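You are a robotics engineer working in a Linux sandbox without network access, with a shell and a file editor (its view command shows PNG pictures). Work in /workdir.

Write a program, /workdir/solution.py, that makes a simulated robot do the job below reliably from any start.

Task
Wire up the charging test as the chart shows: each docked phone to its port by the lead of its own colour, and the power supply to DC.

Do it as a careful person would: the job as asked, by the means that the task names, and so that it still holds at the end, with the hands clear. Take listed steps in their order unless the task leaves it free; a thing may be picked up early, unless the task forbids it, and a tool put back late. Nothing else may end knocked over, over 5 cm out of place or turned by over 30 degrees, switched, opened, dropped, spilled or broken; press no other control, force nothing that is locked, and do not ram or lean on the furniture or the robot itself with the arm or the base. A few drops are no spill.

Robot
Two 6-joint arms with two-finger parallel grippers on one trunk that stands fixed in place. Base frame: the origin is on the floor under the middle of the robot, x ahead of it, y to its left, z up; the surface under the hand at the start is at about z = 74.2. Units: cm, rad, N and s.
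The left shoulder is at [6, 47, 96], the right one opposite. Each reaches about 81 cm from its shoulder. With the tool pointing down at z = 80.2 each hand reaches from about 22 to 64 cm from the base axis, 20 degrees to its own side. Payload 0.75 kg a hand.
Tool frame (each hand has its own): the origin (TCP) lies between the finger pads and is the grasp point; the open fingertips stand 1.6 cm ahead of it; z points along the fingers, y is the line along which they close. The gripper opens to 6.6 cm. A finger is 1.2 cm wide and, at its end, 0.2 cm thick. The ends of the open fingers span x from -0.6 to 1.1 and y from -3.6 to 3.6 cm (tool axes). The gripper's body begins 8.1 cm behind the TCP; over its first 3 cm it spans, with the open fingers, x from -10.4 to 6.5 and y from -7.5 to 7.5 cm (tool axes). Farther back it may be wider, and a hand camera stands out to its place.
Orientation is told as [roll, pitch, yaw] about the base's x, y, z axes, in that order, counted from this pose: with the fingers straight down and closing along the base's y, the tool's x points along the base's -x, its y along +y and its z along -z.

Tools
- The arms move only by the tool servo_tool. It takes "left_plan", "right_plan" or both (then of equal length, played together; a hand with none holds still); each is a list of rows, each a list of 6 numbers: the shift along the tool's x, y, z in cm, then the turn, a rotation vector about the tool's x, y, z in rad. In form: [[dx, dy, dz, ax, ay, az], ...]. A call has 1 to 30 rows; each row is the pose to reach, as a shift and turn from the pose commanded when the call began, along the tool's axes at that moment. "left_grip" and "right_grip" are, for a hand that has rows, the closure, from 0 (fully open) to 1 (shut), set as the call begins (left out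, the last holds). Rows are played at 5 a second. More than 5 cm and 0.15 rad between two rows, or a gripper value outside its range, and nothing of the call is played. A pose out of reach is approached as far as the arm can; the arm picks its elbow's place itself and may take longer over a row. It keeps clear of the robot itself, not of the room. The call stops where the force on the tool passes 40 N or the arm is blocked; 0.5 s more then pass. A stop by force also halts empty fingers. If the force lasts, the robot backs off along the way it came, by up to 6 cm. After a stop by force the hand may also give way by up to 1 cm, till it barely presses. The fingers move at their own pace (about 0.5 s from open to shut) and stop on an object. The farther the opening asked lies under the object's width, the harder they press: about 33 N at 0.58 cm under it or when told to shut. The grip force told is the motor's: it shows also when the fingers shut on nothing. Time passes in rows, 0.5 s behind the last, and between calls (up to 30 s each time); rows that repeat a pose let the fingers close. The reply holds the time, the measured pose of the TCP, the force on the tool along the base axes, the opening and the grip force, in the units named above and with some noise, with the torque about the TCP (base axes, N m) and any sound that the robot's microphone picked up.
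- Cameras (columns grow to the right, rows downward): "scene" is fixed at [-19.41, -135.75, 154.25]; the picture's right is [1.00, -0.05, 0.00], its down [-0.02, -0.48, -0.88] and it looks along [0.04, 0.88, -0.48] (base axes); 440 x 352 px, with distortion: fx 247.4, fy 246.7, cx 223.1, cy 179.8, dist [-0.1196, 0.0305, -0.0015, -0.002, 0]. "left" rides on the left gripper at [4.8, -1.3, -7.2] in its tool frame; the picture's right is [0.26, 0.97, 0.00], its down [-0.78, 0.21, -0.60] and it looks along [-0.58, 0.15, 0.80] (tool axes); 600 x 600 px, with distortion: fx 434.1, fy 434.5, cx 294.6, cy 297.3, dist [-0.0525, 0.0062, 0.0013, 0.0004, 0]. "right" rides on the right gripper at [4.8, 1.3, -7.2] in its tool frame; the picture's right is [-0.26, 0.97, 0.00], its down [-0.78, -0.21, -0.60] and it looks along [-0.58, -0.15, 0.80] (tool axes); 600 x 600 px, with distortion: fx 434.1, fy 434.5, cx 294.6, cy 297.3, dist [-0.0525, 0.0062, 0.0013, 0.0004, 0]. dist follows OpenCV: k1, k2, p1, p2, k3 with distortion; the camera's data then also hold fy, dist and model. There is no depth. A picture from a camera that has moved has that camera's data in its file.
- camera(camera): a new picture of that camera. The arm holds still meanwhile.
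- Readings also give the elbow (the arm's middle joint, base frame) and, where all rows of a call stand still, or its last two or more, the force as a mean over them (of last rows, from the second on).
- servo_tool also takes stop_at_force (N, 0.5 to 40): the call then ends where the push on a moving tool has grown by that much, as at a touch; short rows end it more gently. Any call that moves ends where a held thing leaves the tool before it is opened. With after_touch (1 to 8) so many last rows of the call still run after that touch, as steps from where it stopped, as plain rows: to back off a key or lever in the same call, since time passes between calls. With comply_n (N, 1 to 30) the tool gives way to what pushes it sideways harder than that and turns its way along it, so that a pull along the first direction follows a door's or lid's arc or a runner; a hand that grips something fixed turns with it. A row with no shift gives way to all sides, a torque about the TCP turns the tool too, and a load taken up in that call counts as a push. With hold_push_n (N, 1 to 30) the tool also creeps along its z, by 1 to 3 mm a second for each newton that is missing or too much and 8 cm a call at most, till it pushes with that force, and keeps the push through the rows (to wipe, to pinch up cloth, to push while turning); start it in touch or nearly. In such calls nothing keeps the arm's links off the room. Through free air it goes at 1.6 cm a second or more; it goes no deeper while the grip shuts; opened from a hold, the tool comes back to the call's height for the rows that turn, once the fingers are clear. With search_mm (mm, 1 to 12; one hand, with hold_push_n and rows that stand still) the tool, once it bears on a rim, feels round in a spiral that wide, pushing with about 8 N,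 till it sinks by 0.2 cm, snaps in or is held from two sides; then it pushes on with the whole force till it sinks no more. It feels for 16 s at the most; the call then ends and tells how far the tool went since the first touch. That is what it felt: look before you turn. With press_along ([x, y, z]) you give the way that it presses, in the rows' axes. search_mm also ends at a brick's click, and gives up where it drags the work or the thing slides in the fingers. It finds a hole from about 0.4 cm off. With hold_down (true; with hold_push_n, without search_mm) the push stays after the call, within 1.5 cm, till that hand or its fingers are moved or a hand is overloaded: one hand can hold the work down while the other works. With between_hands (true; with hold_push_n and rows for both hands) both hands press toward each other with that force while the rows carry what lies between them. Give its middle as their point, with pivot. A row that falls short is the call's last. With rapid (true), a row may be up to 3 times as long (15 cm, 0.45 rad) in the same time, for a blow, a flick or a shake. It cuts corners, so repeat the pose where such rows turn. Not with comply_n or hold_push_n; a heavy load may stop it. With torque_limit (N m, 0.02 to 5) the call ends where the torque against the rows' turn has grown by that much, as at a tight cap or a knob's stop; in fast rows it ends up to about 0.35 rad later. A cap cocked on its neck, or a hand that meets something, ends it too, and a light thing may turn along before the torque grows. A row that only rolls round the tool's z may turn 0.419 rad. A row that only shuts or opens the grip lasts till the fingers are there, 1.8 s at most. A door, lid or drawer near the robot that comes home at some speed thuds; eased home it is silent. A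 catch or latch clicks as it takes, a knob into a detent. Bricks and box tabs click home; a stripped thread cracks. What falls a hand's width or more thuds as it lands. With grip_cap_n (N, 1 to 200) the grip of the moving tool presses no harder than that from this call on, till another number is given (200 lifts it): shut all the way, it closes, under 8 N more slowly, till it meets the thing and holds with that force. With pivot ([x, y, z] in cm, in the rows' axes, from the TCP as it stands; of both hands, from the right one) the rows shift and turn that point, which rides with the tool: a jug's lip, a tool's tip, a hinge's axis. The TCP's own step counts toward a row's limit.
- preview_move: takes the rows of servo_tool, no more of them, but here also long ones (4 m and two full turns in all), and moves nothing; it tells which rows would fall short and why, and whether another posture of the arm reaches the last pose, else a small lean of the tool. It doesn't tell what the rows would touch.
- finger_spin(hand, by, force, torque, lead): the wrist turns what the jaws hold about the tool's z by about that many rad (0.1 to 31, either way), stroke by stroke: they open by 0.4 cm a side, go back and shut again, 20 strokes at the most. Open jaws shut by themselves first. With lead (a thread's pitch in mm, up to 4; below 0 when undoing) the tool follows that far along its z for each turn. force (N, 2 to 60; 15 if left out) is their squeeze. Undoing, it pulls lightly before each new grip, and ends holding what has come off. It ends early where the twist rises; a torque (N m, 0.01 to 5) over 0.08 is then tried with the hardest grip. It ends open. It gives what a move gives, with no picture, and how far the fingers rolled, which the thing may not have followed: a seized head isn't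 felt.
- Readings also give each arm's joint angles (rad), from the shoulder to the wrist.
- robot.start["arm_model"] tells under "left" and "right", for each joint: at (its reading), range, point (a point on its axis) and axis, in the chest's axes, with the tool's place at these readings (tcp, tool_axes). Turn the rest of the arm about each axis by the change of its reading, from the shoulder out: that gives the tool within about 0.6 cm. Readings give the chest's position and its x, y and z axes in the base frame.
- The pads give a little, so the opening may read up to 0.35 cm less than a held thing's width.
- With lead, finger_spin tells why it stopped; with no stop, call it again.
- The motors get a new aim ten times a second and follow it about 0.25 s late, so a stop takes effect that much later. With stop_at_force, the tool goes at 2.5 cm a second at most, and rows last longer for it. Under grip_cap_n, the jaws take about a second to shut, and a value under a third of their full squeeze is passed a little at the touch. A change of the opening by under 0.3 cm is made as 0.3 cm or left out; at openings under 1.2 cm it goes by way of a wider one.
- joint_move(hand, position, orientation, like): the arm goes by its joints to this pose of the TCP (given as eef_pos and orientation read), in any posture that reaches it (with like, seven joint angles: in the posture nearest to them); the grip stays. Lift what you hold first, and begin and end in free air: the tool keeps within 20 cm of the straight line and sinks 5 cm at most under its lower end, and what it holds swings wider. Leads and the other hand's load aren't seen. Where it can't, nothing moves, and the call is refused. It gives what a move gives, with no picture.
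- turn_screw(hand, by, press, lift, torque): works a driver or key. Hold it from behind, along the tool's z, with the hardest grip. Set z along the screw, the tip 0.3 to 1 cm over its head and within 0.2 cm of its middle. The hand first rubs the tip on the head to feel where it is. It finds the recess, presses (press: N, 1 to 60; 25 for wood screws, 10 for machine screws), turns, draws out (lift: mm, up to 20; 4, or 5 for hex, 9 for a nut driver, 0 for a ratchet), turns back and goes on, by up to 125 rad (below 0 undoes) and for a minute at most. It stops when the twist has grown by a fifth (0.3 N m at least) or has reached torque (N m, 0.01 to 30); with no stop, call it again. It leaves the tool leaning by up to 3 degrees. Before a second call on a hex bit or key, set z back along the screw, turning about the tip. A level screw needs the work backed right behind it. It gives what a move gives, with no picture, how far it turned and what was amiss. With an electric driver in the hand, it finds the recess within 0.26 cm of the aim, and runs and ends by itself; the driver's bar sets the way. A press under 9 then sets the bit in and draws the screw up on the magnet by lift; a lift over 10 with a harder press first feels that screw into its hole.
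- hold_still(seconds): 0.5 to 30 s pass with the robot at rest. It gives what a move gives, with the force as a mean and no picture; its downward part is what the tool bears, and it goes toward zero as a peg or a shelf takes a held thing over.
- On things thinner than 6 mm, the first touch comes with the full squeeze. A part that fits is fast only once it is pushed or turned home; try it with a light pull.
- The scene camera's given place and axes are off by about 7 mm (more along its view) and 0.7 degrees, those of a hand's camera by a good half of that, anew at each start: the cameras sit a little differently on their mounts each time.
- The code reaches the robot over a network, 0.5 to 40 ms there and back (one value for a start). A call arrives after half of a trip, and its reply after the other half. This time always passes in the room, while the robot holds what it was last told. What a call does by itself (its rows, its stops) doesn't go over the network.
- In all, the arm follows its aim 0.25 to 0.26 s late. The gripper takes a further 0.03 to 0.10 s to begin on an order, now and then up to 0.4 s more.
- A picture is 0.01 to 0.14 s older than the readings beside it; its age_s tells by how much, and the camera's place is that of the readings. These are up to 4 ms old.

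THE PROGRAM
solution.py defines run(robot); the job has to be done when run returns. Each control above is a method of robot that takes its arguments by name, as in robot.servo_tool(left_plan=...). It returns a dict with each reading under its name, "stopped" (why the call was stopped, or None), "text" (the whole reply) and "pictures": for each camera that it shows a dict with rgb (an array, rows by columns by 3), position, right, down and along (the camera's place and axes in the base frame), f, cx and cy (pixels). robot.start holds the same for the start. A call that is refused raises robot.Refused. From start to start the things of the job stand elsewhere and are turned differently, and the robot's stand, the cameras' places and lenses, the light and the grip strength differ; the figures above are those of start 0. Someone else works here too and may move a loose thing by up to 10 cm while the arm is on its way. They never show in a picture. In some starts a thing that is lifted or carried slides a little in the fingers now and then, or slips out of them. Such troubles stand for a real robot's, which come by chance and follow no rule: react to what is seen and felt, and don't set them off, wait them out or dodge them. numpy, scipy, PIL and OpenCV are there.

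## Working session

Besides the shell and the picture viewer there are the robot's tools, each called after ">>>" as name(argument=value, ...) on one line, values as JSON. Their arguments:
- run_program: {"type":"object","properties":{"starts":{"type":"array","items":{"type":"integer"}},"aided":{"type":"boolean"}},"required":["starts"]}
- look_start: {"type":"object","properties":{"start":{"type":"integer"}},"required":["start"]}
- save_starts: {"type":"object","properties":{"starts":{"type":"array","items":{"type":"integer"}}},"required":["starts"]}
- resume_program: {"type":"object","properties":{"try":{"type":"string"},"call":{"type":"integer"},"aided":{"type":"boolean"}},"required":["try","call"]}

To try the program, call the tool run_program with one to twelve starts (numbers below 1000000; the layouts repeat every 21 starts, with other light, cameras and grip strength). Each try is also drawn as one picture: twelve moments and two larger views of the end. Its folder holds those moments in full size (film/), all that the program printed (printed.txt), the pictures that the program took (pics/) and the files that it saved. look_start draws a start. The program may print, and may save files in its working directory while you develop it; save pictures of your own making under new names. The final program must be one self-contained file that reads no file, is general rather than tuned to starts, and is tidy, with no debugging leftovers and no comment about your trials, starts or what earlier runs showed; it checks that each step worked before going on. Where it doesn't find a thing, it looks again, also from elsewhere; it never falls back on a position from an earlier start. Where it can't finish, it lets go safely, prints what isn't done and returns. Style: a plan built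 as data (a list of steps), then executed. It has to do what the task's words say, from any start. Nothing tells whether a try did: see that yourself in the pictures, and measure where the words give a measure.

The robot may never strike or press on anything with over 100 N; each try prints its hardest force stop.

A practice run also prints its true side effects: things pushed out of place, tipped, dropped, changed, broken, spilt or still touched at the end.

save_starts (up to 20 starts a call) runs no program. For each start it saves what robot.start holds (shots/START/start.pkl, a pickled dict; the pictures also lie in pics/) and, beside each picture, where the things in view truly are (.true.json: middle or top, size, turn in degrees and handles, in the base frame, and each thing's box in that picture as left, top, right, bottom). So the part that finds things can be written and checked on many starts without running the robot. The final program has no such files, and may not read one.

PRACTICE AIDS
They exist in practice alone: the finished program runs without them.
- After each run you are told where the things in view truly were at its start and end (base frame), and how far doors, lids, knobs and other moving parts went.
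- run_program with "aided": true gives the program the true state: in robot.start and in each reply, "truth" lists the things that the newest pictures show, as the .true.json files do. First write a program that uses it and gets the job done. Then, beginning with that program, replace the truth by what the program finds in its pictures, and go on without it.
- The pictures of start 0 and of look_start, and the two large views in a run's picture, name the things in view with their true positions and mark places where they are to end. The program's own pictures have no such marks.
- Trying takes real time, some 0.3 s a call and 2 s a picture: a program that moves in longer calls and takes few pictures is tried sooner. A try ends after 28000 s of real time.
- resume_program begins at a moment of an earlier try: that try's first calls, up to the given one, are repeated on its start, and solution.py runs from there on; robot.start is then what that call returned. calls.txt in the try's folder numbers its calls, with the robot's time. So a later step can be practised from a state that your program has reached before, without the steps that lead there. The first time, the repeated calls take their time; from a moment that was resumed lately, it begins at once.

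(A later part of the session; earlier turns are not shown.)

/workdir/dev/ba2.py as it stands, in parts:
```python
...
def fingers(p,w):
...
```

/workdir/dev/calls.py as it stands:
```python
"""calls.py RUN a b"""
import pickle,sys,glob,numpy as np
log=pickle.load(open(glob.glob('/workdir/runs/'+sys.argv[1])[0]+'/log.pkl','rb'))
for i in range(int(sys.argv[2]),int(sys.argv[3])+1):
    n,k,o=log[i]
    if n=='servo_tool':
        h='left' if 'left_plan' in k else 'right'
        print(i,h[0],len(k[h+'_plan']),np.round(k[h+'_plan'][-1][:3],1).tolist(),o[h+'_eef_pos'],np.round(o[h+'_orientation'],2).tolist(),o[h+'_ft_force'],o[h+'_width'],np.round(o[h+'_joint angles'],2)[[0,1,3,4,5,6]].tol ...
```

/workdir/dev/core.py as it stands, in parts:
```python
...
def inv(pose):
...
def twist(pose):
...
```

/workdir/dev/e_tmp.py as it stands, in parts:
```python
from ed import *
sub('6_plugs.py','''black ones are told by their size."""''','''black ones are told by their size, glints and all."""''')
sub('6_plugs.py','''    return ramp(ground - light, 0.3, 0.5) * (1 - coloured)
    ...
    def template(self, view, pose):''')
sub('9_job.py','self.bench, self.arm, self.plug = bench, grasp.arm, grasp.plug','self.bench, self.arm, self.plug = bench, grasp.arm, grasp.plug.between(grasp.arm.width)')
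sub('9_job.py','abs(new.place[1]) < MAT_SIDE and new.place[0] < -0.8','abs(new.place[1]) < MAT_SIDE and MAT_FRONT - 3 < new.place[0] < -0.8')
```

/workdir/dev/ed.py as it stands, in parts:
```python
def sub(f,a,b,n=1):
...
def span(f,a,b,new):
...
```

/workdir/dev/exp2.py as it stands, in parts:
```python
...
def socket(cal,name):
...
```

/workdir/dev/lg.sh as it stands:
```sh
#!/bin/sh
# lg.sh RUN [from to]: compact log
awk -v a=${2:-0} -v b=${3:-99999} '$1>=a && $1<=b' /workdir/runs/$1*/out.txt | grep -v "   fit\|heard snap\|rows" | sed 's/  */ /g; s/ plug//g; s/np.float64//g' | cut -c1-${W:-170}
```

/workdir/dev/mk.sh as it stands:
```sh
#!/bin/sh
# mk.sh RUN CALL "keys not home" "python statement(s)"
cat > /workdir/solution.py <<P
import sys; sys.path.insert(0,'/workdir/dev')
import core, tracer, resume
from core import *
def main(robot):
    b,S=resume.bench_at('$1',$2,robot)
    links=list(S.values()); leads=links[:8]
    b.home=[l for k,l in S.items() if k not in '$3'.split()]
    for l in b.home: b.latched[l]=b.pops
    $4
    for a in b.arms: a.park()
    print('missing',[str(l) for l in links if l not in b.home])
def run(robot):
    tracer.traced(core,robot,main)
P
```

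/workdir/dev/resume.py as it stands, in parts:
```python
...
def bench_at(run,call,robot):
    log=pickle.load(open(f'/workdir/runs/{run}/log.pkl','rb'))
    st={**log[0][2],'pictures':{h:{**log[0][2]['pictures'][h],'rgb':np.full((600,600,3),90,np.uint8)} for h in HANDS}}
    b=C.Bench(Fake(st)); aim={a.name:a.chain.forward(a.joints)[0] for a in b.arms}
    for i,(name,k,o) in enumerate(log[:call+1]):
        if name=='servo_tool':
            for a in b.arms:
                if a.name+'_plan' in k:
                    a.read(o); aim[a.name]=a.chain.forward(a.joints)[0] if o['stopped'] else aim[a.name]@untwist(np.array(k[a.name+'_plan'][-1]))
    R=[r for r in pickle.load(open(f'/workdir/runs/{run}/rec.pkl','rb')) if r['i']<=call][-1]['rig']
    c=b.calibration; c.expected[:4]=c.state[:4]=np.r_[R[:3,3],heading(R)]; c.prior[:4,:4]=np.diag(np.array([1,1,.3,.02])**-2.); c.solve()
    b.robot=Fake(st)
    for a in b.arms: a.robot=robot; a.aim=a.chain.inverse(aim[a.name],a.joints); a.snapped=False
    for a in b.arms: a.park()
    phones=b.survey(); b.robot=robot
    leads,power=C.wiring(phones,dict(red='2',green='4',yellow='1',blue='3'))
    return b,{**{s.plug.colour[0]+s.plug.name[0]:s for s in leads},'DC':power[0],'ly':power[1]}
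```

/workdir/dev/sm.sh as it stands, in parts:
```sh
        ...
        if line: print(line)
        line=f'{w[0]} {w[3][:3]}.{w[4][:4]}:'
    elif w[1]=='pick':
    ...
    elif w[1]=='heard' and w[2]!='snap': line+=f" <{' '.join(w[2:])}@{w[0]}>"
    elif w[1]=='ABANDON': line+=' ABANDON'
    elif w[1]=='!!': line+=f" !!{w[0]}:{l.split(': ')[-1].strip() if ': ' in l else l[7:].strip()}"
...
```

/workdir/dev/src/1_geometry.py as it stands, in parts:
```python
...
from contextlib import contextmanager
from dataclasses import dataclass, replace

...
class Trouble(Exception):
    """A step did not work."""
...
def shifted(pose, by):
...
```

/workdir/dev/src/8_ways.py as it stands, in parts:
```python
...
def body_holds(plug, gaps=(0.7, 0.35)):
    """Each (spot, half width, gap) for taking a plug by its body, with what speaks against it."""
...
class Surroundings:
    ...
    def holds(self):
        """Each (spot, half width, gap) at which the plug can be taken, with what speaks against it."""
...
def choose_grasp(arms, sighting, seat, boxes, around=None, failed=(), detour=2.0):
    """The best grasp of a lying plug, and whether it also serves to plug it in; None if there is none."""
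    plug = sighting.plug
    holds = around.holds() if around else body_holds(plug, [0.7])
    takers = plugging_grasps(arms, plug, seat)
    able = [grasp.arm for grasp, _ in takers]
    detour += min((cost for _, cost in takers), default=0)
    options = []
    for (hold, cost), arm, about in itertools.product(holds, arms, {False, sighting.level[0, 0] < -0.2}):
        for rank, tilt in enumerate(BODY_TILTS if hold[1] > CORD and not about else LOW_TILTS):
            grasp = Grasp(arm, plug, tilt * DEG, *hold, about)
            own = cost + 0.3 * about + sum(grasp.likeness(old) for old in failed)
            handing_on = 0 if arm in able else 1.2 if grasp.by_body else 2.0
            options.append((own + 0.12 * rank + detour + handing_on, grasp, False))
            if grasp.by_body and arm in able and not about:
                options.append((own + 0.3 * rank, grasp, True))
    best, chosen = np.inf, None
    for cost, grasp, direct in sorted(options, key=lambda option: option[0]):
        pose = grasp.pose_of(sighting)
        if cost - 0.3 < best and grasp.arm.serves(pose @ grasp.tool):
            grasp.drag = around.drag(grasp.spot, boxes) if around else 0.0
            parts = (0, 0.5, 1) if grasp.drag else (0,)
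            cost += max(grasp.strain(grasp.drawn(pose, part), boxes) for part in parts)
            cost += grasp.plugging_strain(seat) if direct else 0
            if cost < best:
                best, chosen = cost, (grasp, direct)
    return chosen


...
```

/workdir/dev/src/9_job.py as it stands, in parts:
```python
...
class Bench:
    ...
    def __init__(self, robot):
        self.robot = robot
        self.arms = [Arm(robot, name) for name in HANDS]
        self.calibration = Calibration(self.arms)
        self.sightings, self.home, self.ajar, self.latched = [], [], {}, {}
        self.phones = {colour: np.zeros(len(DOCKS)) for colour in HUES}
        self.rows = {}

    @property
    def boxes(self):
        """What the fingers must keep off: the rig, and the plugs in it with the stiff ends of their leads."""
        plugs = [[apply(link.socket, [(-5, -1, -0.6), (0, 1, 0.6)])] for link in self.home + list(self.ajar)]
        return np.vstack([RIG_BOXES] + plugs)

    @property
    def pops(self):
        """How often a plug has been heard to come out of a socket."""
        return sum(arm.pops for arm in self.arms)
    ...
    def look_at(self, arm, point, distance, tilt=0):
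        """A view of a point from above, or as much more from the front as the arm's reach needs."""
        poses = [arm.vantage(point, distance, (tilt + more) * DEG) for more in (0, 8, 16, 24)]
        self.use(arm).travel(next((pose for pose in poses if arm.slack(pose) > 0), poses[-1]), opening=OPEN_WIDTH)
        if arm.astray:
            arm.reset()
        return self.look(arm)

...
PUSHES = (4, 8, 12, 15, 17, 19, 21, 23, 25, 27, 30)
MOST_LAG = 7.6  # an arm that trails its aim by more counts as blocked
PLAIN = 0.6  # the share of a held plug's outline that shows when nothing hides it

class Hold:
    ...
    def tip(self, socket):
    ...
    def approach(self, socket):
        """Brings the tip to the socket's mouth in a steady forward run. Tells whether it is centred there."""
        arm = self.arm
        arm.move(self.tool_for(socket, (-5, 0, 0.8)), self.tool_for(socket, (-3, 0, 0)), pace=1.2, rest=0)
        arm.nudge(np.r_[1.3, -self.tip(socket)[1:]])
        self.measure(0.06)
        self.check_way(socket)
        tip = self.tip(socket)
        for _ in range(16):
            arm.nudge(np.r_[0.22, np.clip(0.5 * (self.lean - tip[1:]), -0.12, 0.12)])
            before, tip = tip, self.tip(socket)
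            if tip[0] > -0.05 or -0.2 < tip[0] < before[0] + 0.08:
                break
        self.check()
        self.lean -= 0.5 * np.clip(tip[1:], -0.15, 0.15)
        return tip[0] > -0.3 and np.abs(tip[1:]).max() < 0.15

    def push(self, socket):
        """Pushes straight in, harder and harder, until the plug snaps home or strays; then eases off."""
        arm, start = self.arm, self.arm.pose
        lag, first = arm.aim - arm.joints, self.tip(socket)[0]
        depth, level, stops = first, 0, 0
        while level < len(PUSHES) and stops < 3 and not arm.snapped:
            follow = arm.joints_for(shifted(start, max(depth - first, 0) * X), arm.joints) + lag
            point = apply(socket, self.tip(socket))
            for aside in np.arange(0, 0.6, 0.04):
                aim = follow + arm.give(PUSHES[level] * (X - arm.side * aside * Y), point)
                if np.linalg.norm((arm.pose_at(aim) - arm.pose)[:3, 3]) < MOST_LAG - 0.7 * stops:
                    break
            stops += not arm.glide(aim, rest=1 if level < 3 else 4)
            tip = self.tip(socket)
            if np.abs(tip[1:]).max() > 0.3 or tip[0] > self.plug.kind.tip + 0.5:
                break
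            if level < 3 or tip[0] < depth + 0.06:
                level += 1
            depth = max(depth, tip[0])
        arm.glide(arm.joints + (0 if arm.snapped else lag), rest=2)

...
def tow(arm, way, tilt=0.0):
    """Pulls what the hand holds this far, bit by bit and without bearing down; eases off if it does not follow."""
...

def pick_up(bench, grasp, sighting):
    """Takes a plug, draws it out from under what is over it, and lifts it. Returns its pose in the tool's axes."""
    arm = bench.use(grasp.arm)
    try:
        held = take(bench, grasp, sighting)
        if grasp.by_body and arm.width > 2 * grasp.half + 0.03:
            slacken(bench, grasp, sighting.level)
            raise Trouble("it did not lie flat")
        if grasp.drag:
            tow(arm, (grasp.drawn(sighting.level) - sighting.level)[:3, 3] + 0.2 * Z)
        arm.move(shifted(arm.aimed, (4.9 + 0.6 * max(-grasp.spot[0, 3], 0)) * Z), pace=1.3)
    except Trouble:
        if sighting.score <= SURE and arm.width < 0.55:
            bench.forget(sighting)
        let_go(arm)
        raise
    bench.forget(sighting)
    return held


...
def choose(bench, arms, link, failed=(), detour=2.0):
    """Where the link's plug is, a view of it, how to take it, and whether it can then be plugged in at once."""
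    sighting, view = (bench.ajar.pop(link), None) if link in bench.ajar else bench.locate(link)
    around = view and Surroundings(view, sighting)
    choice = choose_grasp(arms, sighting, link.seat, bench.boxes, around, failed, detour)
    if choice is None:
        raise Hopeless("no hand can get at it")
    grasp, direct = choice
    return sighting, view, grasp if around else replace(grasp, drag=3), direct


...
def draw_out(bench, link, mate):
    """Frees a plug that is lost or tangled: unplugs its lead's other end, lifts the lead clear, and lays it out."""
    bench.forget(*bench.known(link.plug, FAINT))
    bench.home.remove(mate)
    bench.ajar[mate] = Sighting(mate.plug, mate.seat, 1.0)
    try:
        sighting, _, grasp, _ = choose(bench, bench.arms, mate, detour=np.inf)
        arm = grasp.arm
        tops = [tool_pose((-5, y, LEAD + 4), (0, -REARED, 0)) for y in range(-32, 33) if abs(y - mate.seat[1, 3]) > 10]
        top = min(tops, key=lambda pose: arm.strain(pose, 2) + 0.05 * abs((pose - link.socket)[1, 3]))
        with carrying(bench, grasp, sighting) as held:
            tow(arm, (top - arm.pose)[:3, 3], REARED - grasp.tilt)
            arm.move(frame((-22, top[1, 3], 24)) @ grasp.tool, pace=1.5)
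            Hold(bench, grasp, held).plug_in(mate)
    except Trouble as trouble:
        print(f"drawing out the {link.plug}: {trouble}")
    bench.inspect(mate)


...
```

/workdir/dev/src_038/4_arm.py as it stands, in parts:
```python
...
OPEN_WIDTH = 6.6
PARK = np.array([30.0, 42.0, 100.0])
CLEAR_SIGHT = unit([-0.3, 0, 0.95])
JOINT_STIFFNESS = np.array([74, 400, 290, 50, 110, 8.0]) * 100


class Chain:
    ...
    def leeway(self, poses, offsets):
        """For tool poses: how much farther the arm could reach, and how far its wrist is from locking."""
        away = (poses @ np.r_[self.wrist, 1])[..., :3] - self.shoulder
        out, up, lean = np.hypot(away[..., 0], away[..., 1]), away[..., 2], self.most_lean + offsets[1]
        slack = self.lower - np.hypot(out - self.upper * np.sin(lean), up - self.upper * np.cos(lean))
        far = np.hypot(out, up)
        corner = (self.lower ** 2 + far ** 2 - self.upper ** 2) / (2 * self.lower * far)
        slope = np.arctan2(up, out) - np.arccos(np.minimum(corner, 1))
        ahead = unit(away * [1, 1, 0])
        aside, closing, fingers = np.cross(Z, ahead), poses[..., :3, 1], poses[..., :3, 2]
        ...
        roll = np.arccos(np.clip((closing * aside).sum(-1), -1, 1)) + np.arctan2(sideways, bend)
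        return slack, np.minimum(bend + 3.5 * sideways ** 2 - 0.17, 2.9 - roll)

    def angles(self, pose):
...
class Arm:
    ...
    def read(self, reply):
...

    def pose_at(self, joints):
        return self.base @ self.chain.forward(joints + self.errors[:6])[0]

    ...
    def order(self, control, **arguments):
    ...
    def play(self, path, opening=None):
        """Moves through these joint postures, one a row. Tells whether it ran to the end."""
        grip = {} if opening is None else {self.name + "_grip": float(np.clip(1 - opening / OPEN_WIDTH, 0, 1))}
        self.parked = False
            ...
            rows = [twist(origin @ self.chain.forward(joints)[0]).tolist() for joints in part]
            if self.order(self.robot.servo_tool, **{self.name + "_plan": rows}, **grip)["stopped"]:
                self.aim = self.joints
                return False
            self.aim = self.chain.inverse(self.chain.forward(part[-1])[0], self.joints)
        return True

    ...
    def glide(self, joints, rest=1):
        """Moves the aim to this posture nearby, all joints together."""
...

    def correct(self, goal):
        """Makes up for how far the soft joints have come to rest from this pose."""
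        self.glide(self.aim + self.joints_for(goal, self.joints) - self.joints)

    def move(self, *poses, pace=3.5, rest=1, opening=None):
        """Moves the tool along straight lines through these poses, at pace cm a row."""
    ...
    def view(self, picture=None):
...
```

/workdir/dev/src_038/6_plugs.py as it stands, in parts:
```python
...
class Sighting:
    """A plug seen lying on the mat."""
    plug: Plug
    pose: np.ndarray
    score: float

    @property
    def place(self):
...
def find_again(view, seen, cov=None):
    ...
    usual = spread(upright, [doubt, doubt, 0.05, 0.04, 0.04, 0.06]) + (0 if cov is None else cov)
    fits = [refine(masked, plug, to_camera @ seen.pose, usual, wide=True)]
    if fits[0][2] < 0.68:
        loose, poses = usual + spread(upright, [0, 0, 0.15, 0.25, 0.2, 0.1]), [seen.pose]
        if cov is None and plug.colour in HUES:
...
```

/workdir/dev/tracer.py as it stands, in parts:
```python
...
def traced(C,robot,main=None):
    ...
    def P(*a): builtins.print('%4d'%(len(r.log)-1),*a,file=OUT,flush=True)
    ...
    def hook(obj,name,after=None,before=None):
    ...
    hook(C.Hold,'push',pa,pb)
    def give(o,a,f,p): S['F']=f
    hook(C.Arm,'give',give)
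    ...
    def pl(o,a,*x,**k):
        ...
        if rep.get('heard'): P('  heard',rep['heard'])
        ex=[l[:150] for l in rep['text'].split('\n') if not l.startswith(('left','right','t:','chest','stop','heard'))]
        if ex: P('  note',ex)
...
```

```bash
cd /workdir/dev; cat > e.py <<'E'
from ed import *
sub('4_arm.py','''        """For tool poses: how much farther the arm could reach, and how far its wrist is from locking."""''',
'''        """For tool poses: how much farther the arm could reach, and how far it is from locking or meeting its stand."""''')
sub('4_arm.py','''        return slack, np.minimum(bend + 3.5 * sideways ** 2 - 0.17, 2.9 - roll)
''','''        room = (poses[..., :3, 3] - BEFORE_STAND) @ (1, 0, 0.8) - 6.5 * np.maximum(fingers[..., 0], 0)
        return slack, np.min([bend + 3.5 * sideways ** 2 - 0.17, 2.9 - roll, 0.1 * room], axis=0)
''')
sub('4_arm.py','''PARK = np.array([30.0, 42.0, 100.0])
''','''PARK = np.array([30.0, 42.0, 100.0])
BEFORE_STAND = (22.5, 0, 76)
''')
sub('4_arm.py','''        """Moves through these joint postures, one a row. Tells whether it ran to the end."""''',
'''        """Moves through these joint postures, one a row. Tells whether it got to the end, or next to it."""''')
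sub('4_arm.py','''            if self.order(self.robot.servo_tool, **{self.name + "_plan": rows}, **grip)["stopped"]:
                self.aim = self.joints
                return False
''','''            reply = self.order(self.robot.servo_tool, **{self.name + "_plan": rows}, **grip)
            if reply["stopped"] or "out of reach" in reply["text"]:
                self.aim = self.joints
                return not reply["stopped"] and self.near(path[-1])
''')
span('4_arm.py','''    @property
    def astray(self):''','    def pose_at(','''    def near(self, joints):
        """Whether the hand, in free air, is as near this posture as soft joints explain."""
        miss = twist(inv(self.pose_at(joints)) @ self.pose)
        return np.linalg.norm(miss[:3]) < 4 and np.linalg.norm(miss[3:]) < 0.2

''')
sub('9_job.py','if arm.astray:','if not arm.near(arm.aim):',2)
E
python3 e.py; grep -n astray src/*.py *.py | grep -v "core"; sh build.sh
python3 - <<'E'
s=open('/workdir/dev/tracer.py').read()
s=s.replace("if not l.startswith(('left','right','t:','chest','stop','heard'))]","if 'out of reach' in l or not l.startswith(('left','right','t:','chest','stop','heard'))]").replace("ex=[l[:150]","ex=[l[-110:]")
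open('/workdir/dev/tracer.py','w').write(s)
s=open('/workdir/dev/resume.py').read()
s=s.replace("if o['stopped'] else","if o['stopped'] or 'out of reach' in o['text'] else")
open('/workdir/dev/resume.py','w').write(s)
s=open('/workdir/dev/sm.sh').read()
s=s.replace("    elif w[1]=='ABANDON'","    elif w[1]=='note': line+=f' <SHORT@{w[0]}>'\n    elif w[1]=='ABANDON'").replace("{w[4][:4]}:'","{w[4][:4]}:'+(' <DRAW>' if 'DRAW' in l else '')")
open('/workdir/dev/sm.sh','w').write(s)
E
sh mk.sh 037_start70 822 "gs DC ly" "core.draw_out(b,S['gs'],S['gw']); core.review(b,leads)"
```

```text
e.py:23:    def astray(self):''','    def pose_at(','''    def near(self, joints):
e.py:29:sub('9_job.py','if arm.astray:','if not arm.near(arm.aim):',2)
```

>>> resume_program(try="037_start70", call=822)

```text
start 70: the program ran to its end; ended at 1400 s after 260 calls; force stops 0; side effects: none; picture: runs/041_start70/film.png
truly, at the start (base frame, cm): red lead middle [28.5, 8.8, 74.5]; red slim plug middle [37.0, 18.0, 74.6], turned -63.0 degrees; red wide plug middle [40.4, 8.4, 74.6], turned -70.0 degrees; green lead middle [24.5, 29.1, 74.4]; green slim plug middle [34.7, 35.2, 74.6], turned -81.0 degrees; green wide plug middle [36.2, 26.4, 74.6], turned -81.0 degrees; yellow lead middle [30.8, 24.7, 74.4]; yellow slim plug middle [40.0, 32.3, 74.6], turned -73.0 degrees; yellow wide plug middle [42.8, 23.7, 74.6], turned -73.0 degrees; blue lead middle [33.3, 10.0, 74.5]; blue slim plug middle [44.8, 12.6, 74.6], turned -100.0 degrees; blue wide plug middle [43.4, 3.6, 74.6], turned -98.0 degrees; black lead middle [33.0, -5.1, 74.4]; black round plug middle [45.0, -4.5, 74.7], turned -109.0 degrees; black round plug middle [42.1, -13.0, 74.7],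 turned -109.0 degrees; docked phone middle [56.1, -4.4, 77.6], turned -90.0 degrees
truly, at the end (base frame, cm): red lead middle [38.0, 23.7, 75.6]; red wide plug middle [48.2, 13.7, 77.4], turned -92.0 degrees; green lead middle [29.3, 11.0, 73.5]; green wide plug middle [47.9, 6.8, 77.3], turned -98.0 degrees; yellow lead middle [38.8, 7.4, 77.2]; yellow slim plug middle [48.1, -4.3, 77.6], turned -91.0 degrees; yellow wide plug middle [48.2, 17.1, 77.4], turned -89.0 degrees; blue lead middle [38.6, -0.6, 76.5]; blue wide plug middle [48.1, 10.2, 77.4], turned 90.0 degrees; black lead middle [33.4, -13.5, 74.4]; black round plug middle [40.2, -25.0, 74.7], turned -144.0 degrees; freshly glued phone middle [43.8, -51.8, 76.1], turned -90.0 degrees; phone battery middle [42.9, 57.1, 75.7], turned -90.0 degrees; short parts rest middle [39.4, 59.7, 74.8], turned -90.0 degrees; end stop middle [43.2, -62.3, 75.0], turned -90.0 degrees; docked phone middle [56.4, 33.6, 77.6], turned -90.0 degrees
34 drawing out the green slim plug: the left arm was stopped on its way
77 green slim plug into the green phone: it is nowhere to be seen
92 drawing out the green slim plug: the left arm was stopped on its way
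98 green wide plug into port 4: no hand can get at it
123 green slim plug into the green phone: it is nowhere to be seen
154 green wide plug into port 4: it is nowhere to be seen
197 green slim plug into the green phone: it is nowhere to be seen
197 green wide plug into port 4: no hand can get at it
241 green slim plug into the green phone: it is nowhere to be seen
241 green wide plug into port 4: no hand can get at it
missing ['green slim plug into the green phone', 'green wide plug into port 4', 'black round plug into port DC', 'black round plug into the supply']
```

```bash
cd /workdir/dev; W=200 sh lg.sh 041_start70 19 40; W=200 sh lg.sh 041_start70 77 100;  python3 calls.py 041_start70 20 40 j | cut -c1-170; python3 show.py 041_start70 3 500 22-24 40-42 94-98
```

```text
 19 == STEP green wide into port 4 DRAW OUT
 19 pick left tilt 30 spot [0.6 0. ] gap 0.7 drag 3.0 [-1.29 -3.5 3.14 0. 0. 0. ]
 32 STOP stopped in row 5 (left hand): the held thing left the tool; the commanded pose is now the measured o
 34 !! drawing out the green slim: the left arm was stopped on its way
 36 SEAT? green wide [-0.18 0.17 0.04] 0.71
 38 SEAT? green wide [-0.15 0.13 0.01] 0.73
 40 seat red slim [-0. -0.1 0. ] 0.76
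 77 !! green slim into the green phone: it is nowhere to be seen
 77 == STEP green wide into port 4 DRAW OUT
 77 pick left tilt 30 spot [0.6 0. ] gap 0.7 drag 3.0 [-1.29 -3.5 3.14 0. 0. 0. ]
 90 STOP stopped in row 2 (left hand): the held thing left the tool; the commanded pose is now the measured o
 92 !! drawing out the green slim: the left arm was stopped on its way
 94 SEAT? green wide [-0.32 0.24 0.04] 0.72
 96 SEAT? green wide [-0.28 0.23 -0.01] 0.74
 98 SEAT? green wide [-0.31 0.23 0.03] 0.74
 98 == STEP green wide into port 4
 98 !! green wide into port 4: no hand can get at it
 98 == STEP green slim into the green phone
20 r 10 [9.7, -17.4, -21.7] [29.12, -41.77, 99.53] [0.09, 0.03, -0.04] [0.8, -0.8, -1.6] 6.61 [0.14, -0.37, 2.17, 0.09, 1.36, 0.17]  
21 l 16 [-16.4, -37.0, 16.4] [47.27, 5.96, 83.04] [-0.0, -0.55, -0.03] [-3.6, 4.1, 0.5] 3.11 [0.92, 0.74, 1.32, -0.6, 0.8, 1.25]  
23 l 3 [1.7, -0.1, 1.6] [46.96, 5.54, 81.34] [-0.02, -0.56, -0.05] [0.4, -1.0, 1.4] 3.11 [0.93, 0.76, 1.36, -0.63, 0.74, 1.29]  
25 l 2 [0.7, 0.0, 0.4] [46.62, 5.51, 80.67] [-0.01, -0.56, -0.06] [0.5, -1.0, 2.3] 3.11 [0.93, 0.77, 1.36, -0.64, 0.73, 1.29]  
26 l 3 [0.6, 0.0, 0.9] [46.6, 5.51, 79.5] [-0.01, -0.56, -0.06] [1.2, -1.0, 1.7] 3.11 [0.93, 0.79, 1.36, -0.66, 0.71, 1.31]  
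27 l 4 [0.0, 0.0, 0.0] [46.49, 5.59, 79.3] [-0.01, -0.56, -0.06] [-1.5, 1.1, 4.0] 1.6 [0.93, 0.79, 1.37, -0.66, 0.71, 1.31]  
28 l 1 [-0.2, 0.0, -0.3] [46.49, 5.6, 79.3] [-0.01, -0.56, -0.07] [-0.8, 0.1, 4.5] 1.6 [0.93, 0.79, 1.37, -0.66, 0.71, 1.31]  
29 l 1 [-0.2, 0.0, -0.4] [46.49, 5.62, 79.31] [-0.0, -0.55, -0.08] [4.1, -3.4, -0.6] 1.6 [0.93, 0.79, 1.37, -0.65, 0.71, 1.3]  
30 l 2 [1.2, -0.1, -0.9] [46.29, 5.75, 79.45] [-0.01, -0.56, -0.08] [22.0, -19.5, -10.7] 1.57 [0.94, 0.78, 1.4, -0.68, 0.69, 1.32]  
31 l 2 [1.2, -0.1, -0.9] [44.49, 5.93, 79.6] [-0.01, -0.56, -0.06] [12.0, -6.4, -2.4] 0.17 [0.96, 0.74, 1.46, -0.7, 0.7, 1.39]  
32 l 5 [-2.6, 0.1, -4.2] [43.17, 5.92, 83.58] [0.02, -0.54, -0.08] [-2.3, 2.1, -0.3] 0.0 [0.98, 0.66, 1.45, -0.62, 0.8, 1.29]  stopped in row 5 (le
33 l 4 [0.0, 0.0, 0.0] [43.21, 5.84, 83.6] [0.02, -0.54, -0.08] [-0.3, 1.8, -0.2] 0.81 [0.98, 0.66, 1.45, -0.62, 0.79, 1.29]  
34 l 8 [-2.6, 0.0, -7.9] [41.37, 6.2, 90.43] [0.04, -0.53, -0.09] [0.4, -1.1, -1.7] 0.81 [1.02, 0.52, 1.44, -0.55, 0.95, 1.21]  
35 l 7 [-1.8, 2.2, 7.0] [46.51, 7.77, 86.82] [0.0, -0.05, -0.02] [-1.4, 1.5, -0.3] 6.61 [0.78, 0.83, 0.91, -0.04, 1.37, 0.77]  
37 l 3 [0.0, 4.0, 0.1] [46.67, 11.91, 85.45] [0.02, -0.03, -0.02] [5.4, -5.5, -0.7] 6.61 [0.72, 0.75, 1.11, -0.03, 1.27, 0.72]  
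39 l 8 [0.1, 23.3, -0.0] [46.99, 34.97, 86.13] [0.01, -0.02, -0.02] [5.8, -1.8, -0.9] 6.61 [0.29, 0.38, 1.73, -0.02, 1.02, 0.28]  
[22, 24, 40, 42, 94, 96, 98]
```

View /workdir/dev/z.png

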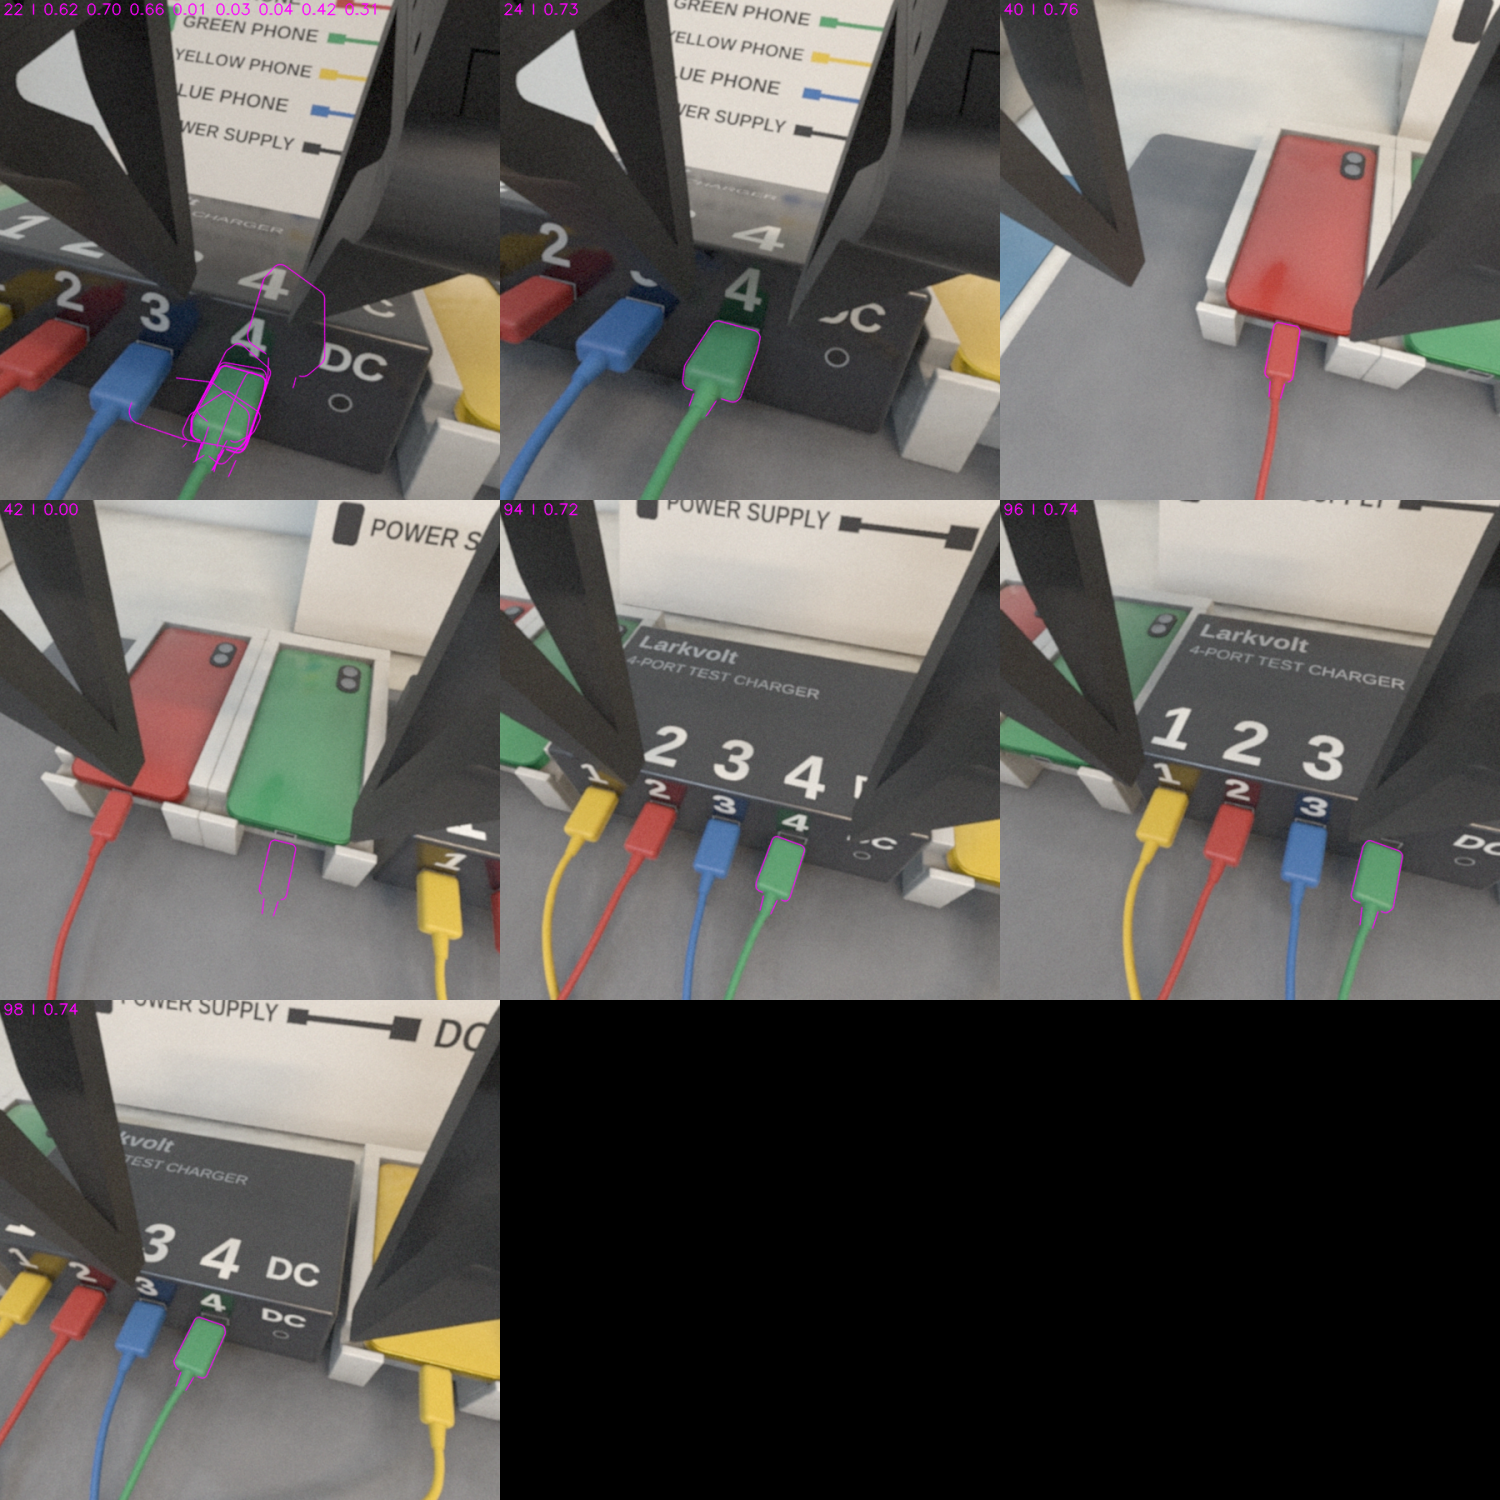

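```bash
cd /workdir/dev; cat > e.py <<'E'
from ed import *
sub('4_arm.py','''JOINT_STIFFNESS = np.array([74, 400, 290, 50, 110, 8.0]) * 100
''','''JOINT_STIFFNESS = np.array([74, 400, 290, 50, 110, 8.0]) * 100
MOST_LAG = 7.6  # an arm that trails its aim by more counts as blocked
''')
sub('9_job.py','''MOST_LAG = 7.6  # an arm that trails its aim by more counts as blocked
''','')
sub('4_arm.py','''    def correct(self, goal):
''','''    def press(self, posture, force, point, rest, most_lag=MOST_LAG):
        """Aims so far beyond this posture that the tool puts this force on the point, as nearly along x as it can."""
        for aside in np.arange(0, 0.6, 0.04):
            aim = posture + self.give(force * (X - self.side * aside * Y), point)
            if np.linalg.norm((self.pose_at(aim) - self.pose)[:3, 3]) < most_lag:
                break
        return self.glide(aim, rest)

    def correct(self, goal):
''')
span('9_job.py','''            for aside in np.arange(0, 0.6, 0.04):
''','''            tip = self.tip(socket)
            if np.abs(tip[1:]).max() > 0.3''','''            stops += not arm.press(follow, PUSHES[level], point, 1 if level < 3 else 4, MOST_LAG - 0.7 * stops)
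''')
sub('9_job.py','''def pick_up(bench, grasp, sighting):
    """Takes a plug, draws it out from under what is over it, and lifts it. Returns its pose in the tool's axes."""
''','''def unplug(arm, point):
    """Pulls the plug at this point straight out of its socket, harder and harder."""
    posture, start = arm.joints, arm.pose
    for force in PUSHES:
        arm.press(posture, -force, point, 2)
        if (start - arm.pose)[0, 3] > 1.1:
            arm.move(shifted(start, -3.5 * X), pace=1)
            return
    arm.glide(arm.joints)
    raise Trouble("it does not come out")


def pick_up(bench, grasp, sighting):
    """Takes a plug, draws it out of whatever it is in or under, and lifts it. Returns its pose in the tool's axes."""
''')
sub('9_job.py','''        if grasp.drag:
            tow(''','''        if sighting.in_socket:
            unplug(arm, sighting.place + 1.5 * X)
        elif grasp.drag:
            tow(''')
sub('6_plugs.py','''    """A plug seen lying on the mat."""
    plug: Plug
    pose: np.ndarray
    score: float
''','''    """A plug seen on the mat or in a socket."""
    plug: Plug
    pose: np.ndarray
    score: float
    in_socket: bool = False
''')
sub('6_plugs.py','''wide=True)
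    return Sighting(plug, view.camera @ pose, support)
''','''wide=True)
    return Sighting(plug, view.camera @ pose, support, in_socket=True)
''')
sub('9_job.py','Sighting(mate.plug, mate.seat, 1.0)','Sighting(mate.plug, mate.seat, 1.0, in_socket=True)')
sub('9_job.py','''    grasp, direct = choice
    return sighting, view, grasp if around else replace(grasp, drag=3), direct
''','''    return (sighting, view, *choice)
''')
sub('1_geometry.py','import dataclass, replace','import dataclass')
sub('8_ways.py','around.holds() if around else body_holds(plug, [0.7])','around.holds() if around else body_holds(plug)')
E
python3 e.py; grep -n "replace" src/*.py; sh build.sh; python3 - <<'E'
s=open('/workdir/dev/tracer.py').read()
s=s.replace("    def give(o,a,f,p)","    hook(C,'unplug',lambda o,a,p:P('  unplugged at',S['F'],a.width))\n    def give(o,a,f,p)")
open('/workdir/dev/tracer.py','w').write(s)
s=open('/workdir/dev/sm.sh').read()
s=s.replace("    elif w[1]=='ABANDON'","    elif w[1]=='unplugged': line+=' <U'+re.findall(r'\\d+',l)[1]+'>'\n    elif w[1]=='ABANDON'")
open('/workdir/dev/sm.sh','w').write(s)
E
```

```text
(no output)
```

>>> resume_program(try="037_start70", call=822)

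```text
start 70: the program ran to its end; ended at 1338 s after 243 calls; force stops 3, the hardest at 40 N; side effects: none; picture: runs/042_start70/film.png
truly, at the start (base frame, cm): red lead middle [28.5, 8.8, 74.5]; red slim plug middle [37.0, 18.0, 74.6], turned -63.0 degrees; red wide plug middle [40.4, 8.4, 74.6], turned -70.0 degrees; green lead middle [24.5, 29.1, 74.4]; green slim plug middle [34.7, 35.2, 74.6], turned -81.0 degrees; green wide plug middle [36.2, 26.4, 74.6], turned -81.0 degrees; yellow lead middle [30.8, 24.7, 74.4]; yellow slim plug middle [40.0, 32.3, 74.6], turned -73.0 degrees; yellow wide plug middle [42.8, 23.7, 74.6], turned -73.0 degrees; blue lead middle [33.3, 10.0, 74.5]; blue slim plug middle [44.8, 12.6, 74.6], turned -100.0 degrees; blue wide plug middle [43.4, 3.6, 74.6], turned -98.0 degrees; black lead middle [33.0, -5.1, 74.4]; black round plug middle [45.0, -4.5, 74.7], turned -109.0 degrees; black round plug middle [42.1, -13.0, 74.7], turned -109.0 degrees; docked phone middle [56.1, -4.4, 77.6], turned -90.0 degrees
truly, at the end (base frame, cm): red lead middle [38.0, 24.0, 75.6]; red slim plug middle [48.3, 33.5, 77.6], turned -87.0 degrees; red wide plug middle [48.2, 13.7, 77.4], turned -93.0 degrees; green lead middle [37.7, 16.1, 75.7]; green slim plug middle [48.2, 24.6, 77.6], turned -89.0 degrees; green wide plug middle [48.2, 6.7, 77.4], turned -91.0 degrees; yellow lead middle [40.7, 8.4, 76.4]; yellow wide plug middle [48.2, 17.1, 77.4], turned -88.0 degrees; blue lead middle [38.6, -0.7, 76.3]; blue wide plug middle [48.1, 10.1, 77.3], turned 93.0 degrees; black lead middle [33.4, -13.5, 74.4]; black round plug middle [40.2, -25.0, 74.7], turned -144.0 degrees; freshly glued phone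 middle [43.8, -51.8, 76.1], turned -90.0 degrees; phone battery middle [42.9, 57.1, 75.7], turned -90.0 degrees; short parts rest middle [39.4, 59.7, 74.8], turned -90.0 degrees; end stop middle [43.2, -62.3, 75.0], turned -90.0 degrees
112 drawing out the green slim plug: it has slid too far in the fingers
missing ['black round plug into port DC', 'black round plug into the supply']
```

```bash
cd /workdir/dev; sh sm.sh 042;  python3 calls.py 042_start70 27 72 | cut -c1-150 | awk '$1<42 || $1%3==0 || $1>60 || /stop/'; W=250 sh lg.sh 042 66 116
```

```text
## 042_start70 242 calls
19 gre.wide: <DRAW> [l30 -1,-4,0] <pop@38> <U30> STOP@97 STOP@98 STOP@99 pFAIL ABANDON>-8,-4,0 !!112:it has slid too far in the fingers
135 gre.slim: [l30 -17,6,24] P15
177 gre.wide: [l10 cord-5 drag10 -9,-4,-25]>-21,6,-5 [l30 -16,5,-10] P17
final reds0.13 yelw0.11 redw0.12 bluw0.19 yels0.06 blus0.04 gres0.04 grew0.05
27 l 4 [0.0, 0.0, 0.0] [46.56, 5.61, 79.41] [-0.01, -0.56, -0.06] [1.0, -0.4, 1.4] 1.57   
28 l 3 [0.6, -0.9, -0.6] [46.56, 5.6, 79.41] [-0.01, -0.56, -0.06] [3.4, 0.0, 2.8] 1.57   
29 l 3 [1.0, -0.8, -0.3] [46.56, 5.59, 79.4] [-0.01, -0.55, -0.06] [5.9, 2.9, 3.4] 1.57   
30 l 3 [1.0, -0.8, -0.3] [46.55, 5.58, 79.39] [-0.01, -0.55, -0.06] [12.1, -0.7, 3.2] 1.57   
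31 l 3 [0.8, -0.6, -0.2] [46.56, 5.59, 79.33] [-0.01, -0.55, -0.06] [15.9, 0.2, 2.2] 1.57   
32 l 3 [0.5, -0.4, -0.2] [46.56, 5.58, 79.33] [-0.01, -0.55, -0.06] [17.2, -0.2, 3.6] 1.57   
33 l 3 [0.5, -0.4, -0.2] [46.55, 5.56, 79.32] [-0.02, -0.55, -0.04] [18.3, -2.2, 2.1] 1.57   
34 l 3 [0.5, -0.4, -0.2] [46.52, 5.55, 79.31] [-0.02, -0.55, -0.05] [17.5, 0.7, 2.7] 1.57   
35 l 3 [0.4, -0.1, -0.0] [46.44, 5.53, 79.32] [-0.02, -0.54, -0.05] [20.8, 0.9, 1.0] 1.57   
36 l 3 [0.4, -0.1, -0.0] [46.37, 5.56, 79.26] [-0.02, -0.54, -0.04] [21.4, -3.9, 4.7] 1.57   
37 l 3 [0.2, 0.3, 0.2] [46.0, 5.59, 79.08] [-0.01, -0.53, -0.05] [18.8, -0.7, 2.8] 1.6   
38 l 3 [0.5, -0.1, 0.0] [39.68, 1.86, 77.91] [-0.01, -0.49, -0.13] [-0.4, 0.0, 0.4] 1.57  pop 
39 l 7 [-3.6, 3.9, -0.3] [42.87, 5.77, 78.07] [0.0, -0.53, -0.07] [3.1, -4.1, 0.1] 1.57   
40 l 5 [-2.7, 0.0, -4.2] [42.76, 6.08, 82.64] [0.01, -0.53, -0.07] [0.6, -0.6, -3.1] 1.57   
41 l 2 [-0.8, 0.7, -1.4] [43.13, 6.44, 84.72] [0.0, -0.57, -0.06] [3.6, -4.5, -2.4] 1.57   
42 l 2 [-0.9, 0.7, -1.3] [43.11, 7.14, 86.37] [0.0, -0.6, -0.06] [4.1, -5.2, -2.6] 1.57   
45 l 2 [-1.0, 0.7, -1.2] [43.24, 9.02, 91.16] [-0.0, -0.7, -0.07] [3.0, -4.5, -2.0] 1.57   
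48 l 2 [-1.1, 0.7, -1.1] [43.33, 11.03, 96.19] [-0.01, -0.8, -0.06] [2.0, -4.8, -1.7] 1.57   
51 l 2 [-1.2, 0.7, -1.0] [43.38, 13.17, 100.92] [-0.01, -0.9, -0.06] [3.2, -4.1, -1.0] 1.57   
54 l 2 [-1.3, 0.7, -0.9] [43.6, 15.38, 105.89] [-0.0, -1.0, -0.07] [1.6, -3.2, -0.5] 1.57   
57 l 2 [-1.4, 0.7, -0.8] [43.83, 17.3, 110.64] [-0.0, -1.1, -0.06] [3.2, -3.8, 1.2] 1.57   
60 l 2 [-1.5, 0.7, -0.6] [43.79, 19.74, 115.41] [0.0, -1.2, -0.07] [2.2, -2.5, -0.1] 1.57   
61 l 2 [-1.5, 0.7, -0.6] [43.83, 20.36, 116.5] [0.03, -1.22, -0.1] [1.6, -0.7, -2.4] 1.57   
62 l 2 [-1.5, 0.7, -0.5] [43.86, 21.27, 118.01] [0.04, -1.25, -0.1] [0.4, -1.2, -2.3] 1.57   
63 l 2 [-1.5, 0.7, -0.5] [43.93, 21.99, 119.58] [0.04, -1.29, -0.1] [0.0, -1.7, -2.3] 1.57   
64 l 2 [-1.5, 0.7, -0.4] [44.06, 22.73, 121.25] [0.04, -1.32, -0.1] [-0.7, -2.1, -2.8] 1.57   
65 l 20 [25.7, -0.5, -11.5] [26.92, 23.52, 100.09] [-0.03, -0.57, -0.01] [0.5, 0.4, 0.8] 1.57   
67 l 14 [-2.2, -17.0, 23.1] [40.43, 5.75, 81.95] [-0.02, -0.48, -0.04] [-2.7, 3.7, 0.6] 1.57   
69 l 4 [-0.8, 0.2, 3.8] [42.92, 5.84, 79.11] [-0.02, -0.45, -0.03] [-3.0, 3.5, 1.6] 1.57   
70 l 2 [-1.1, -0.0, 0.7] [44.3, 5.75, 78.81] [-0.01, -0.46, -0.04] [-2.6, 4.6, 0.6] 1.57   
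72 l 1 [-0.2, 0.0, 0.0] [44.47, 5.66, 78.88] [-0.01, -0.46, -0.04] [-3.7, 3.1, 0.8] 1.57   
 80 approach True [-0.2 -0.08 0.01] slack 8.6
 97 STOP stopped in row 4 (left hand): the force on the tool passed its limit at 40 N (the readings are from 
 98 STOP stopped in row 7 (left hand): the force on the tool passed its limit at 40 N (the readings are from 
 99 STOP stopped in row 6 (left hand): the force on the tool passed its limit at 40 N (the readings are from 
 100 push False 4:-0.10,-0.04,0.02 8:-0.08,-0.03,0.01 12:-0.07,-0.02,0.01 15:-0.08,0.00,0.00 17:-0.02,-0.02,-0.11 19:-0.02,-0.01,-0.11 21-2:-0.02,-0.01,-0.11 23-4:0.06,0.01,-0.10 23-4:0.06,0.01,-0.10 25-6:0.32,-0.00,-0.12 25-6:0.54,-0.01,-0.10 25-6:0
 107 ABANDON 1.6
 108 lower [-8.2 -3.5 1.9] [ 0. -30. 0.] 1.6
 112 !! drawing out the green slim: it has slid too far in the fingers
 114 SEAT? green wide [-0.5 0. 0. ] 0.0
 116 SEAT? green wide [-0.5 0. 0. ] 0.0
```

```bash
cd /workdir/dev; awk '$1>=64 && $1<=72' ../runs/042_start70/out.txt | sed 's/  */ /g' | cut -c1-200;  python3 show.py 042_start70 3 500 66 71 114 135-137 179 181
```

```text
 66 fit green wide plug 0.58 moved [ 0.17 -0.13 0.45 0.41 -8.62 0.71] 
 66 fit green wide plug wide 0.64 moved [ 0.66 -0.03 0.34 -0.04 -12.81 -0.3 ] 
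 68 fit green wide plug 0.61 moved [ 0.12 0.02 -0.03 -0.55 -1.65 -0.69] 
 71 fit green wide plug 0.67 moved [ 0.13 0.1 0.06 1.74 -3.54 0.64] 
[66, 71, 114, 135, 179, 181]
```

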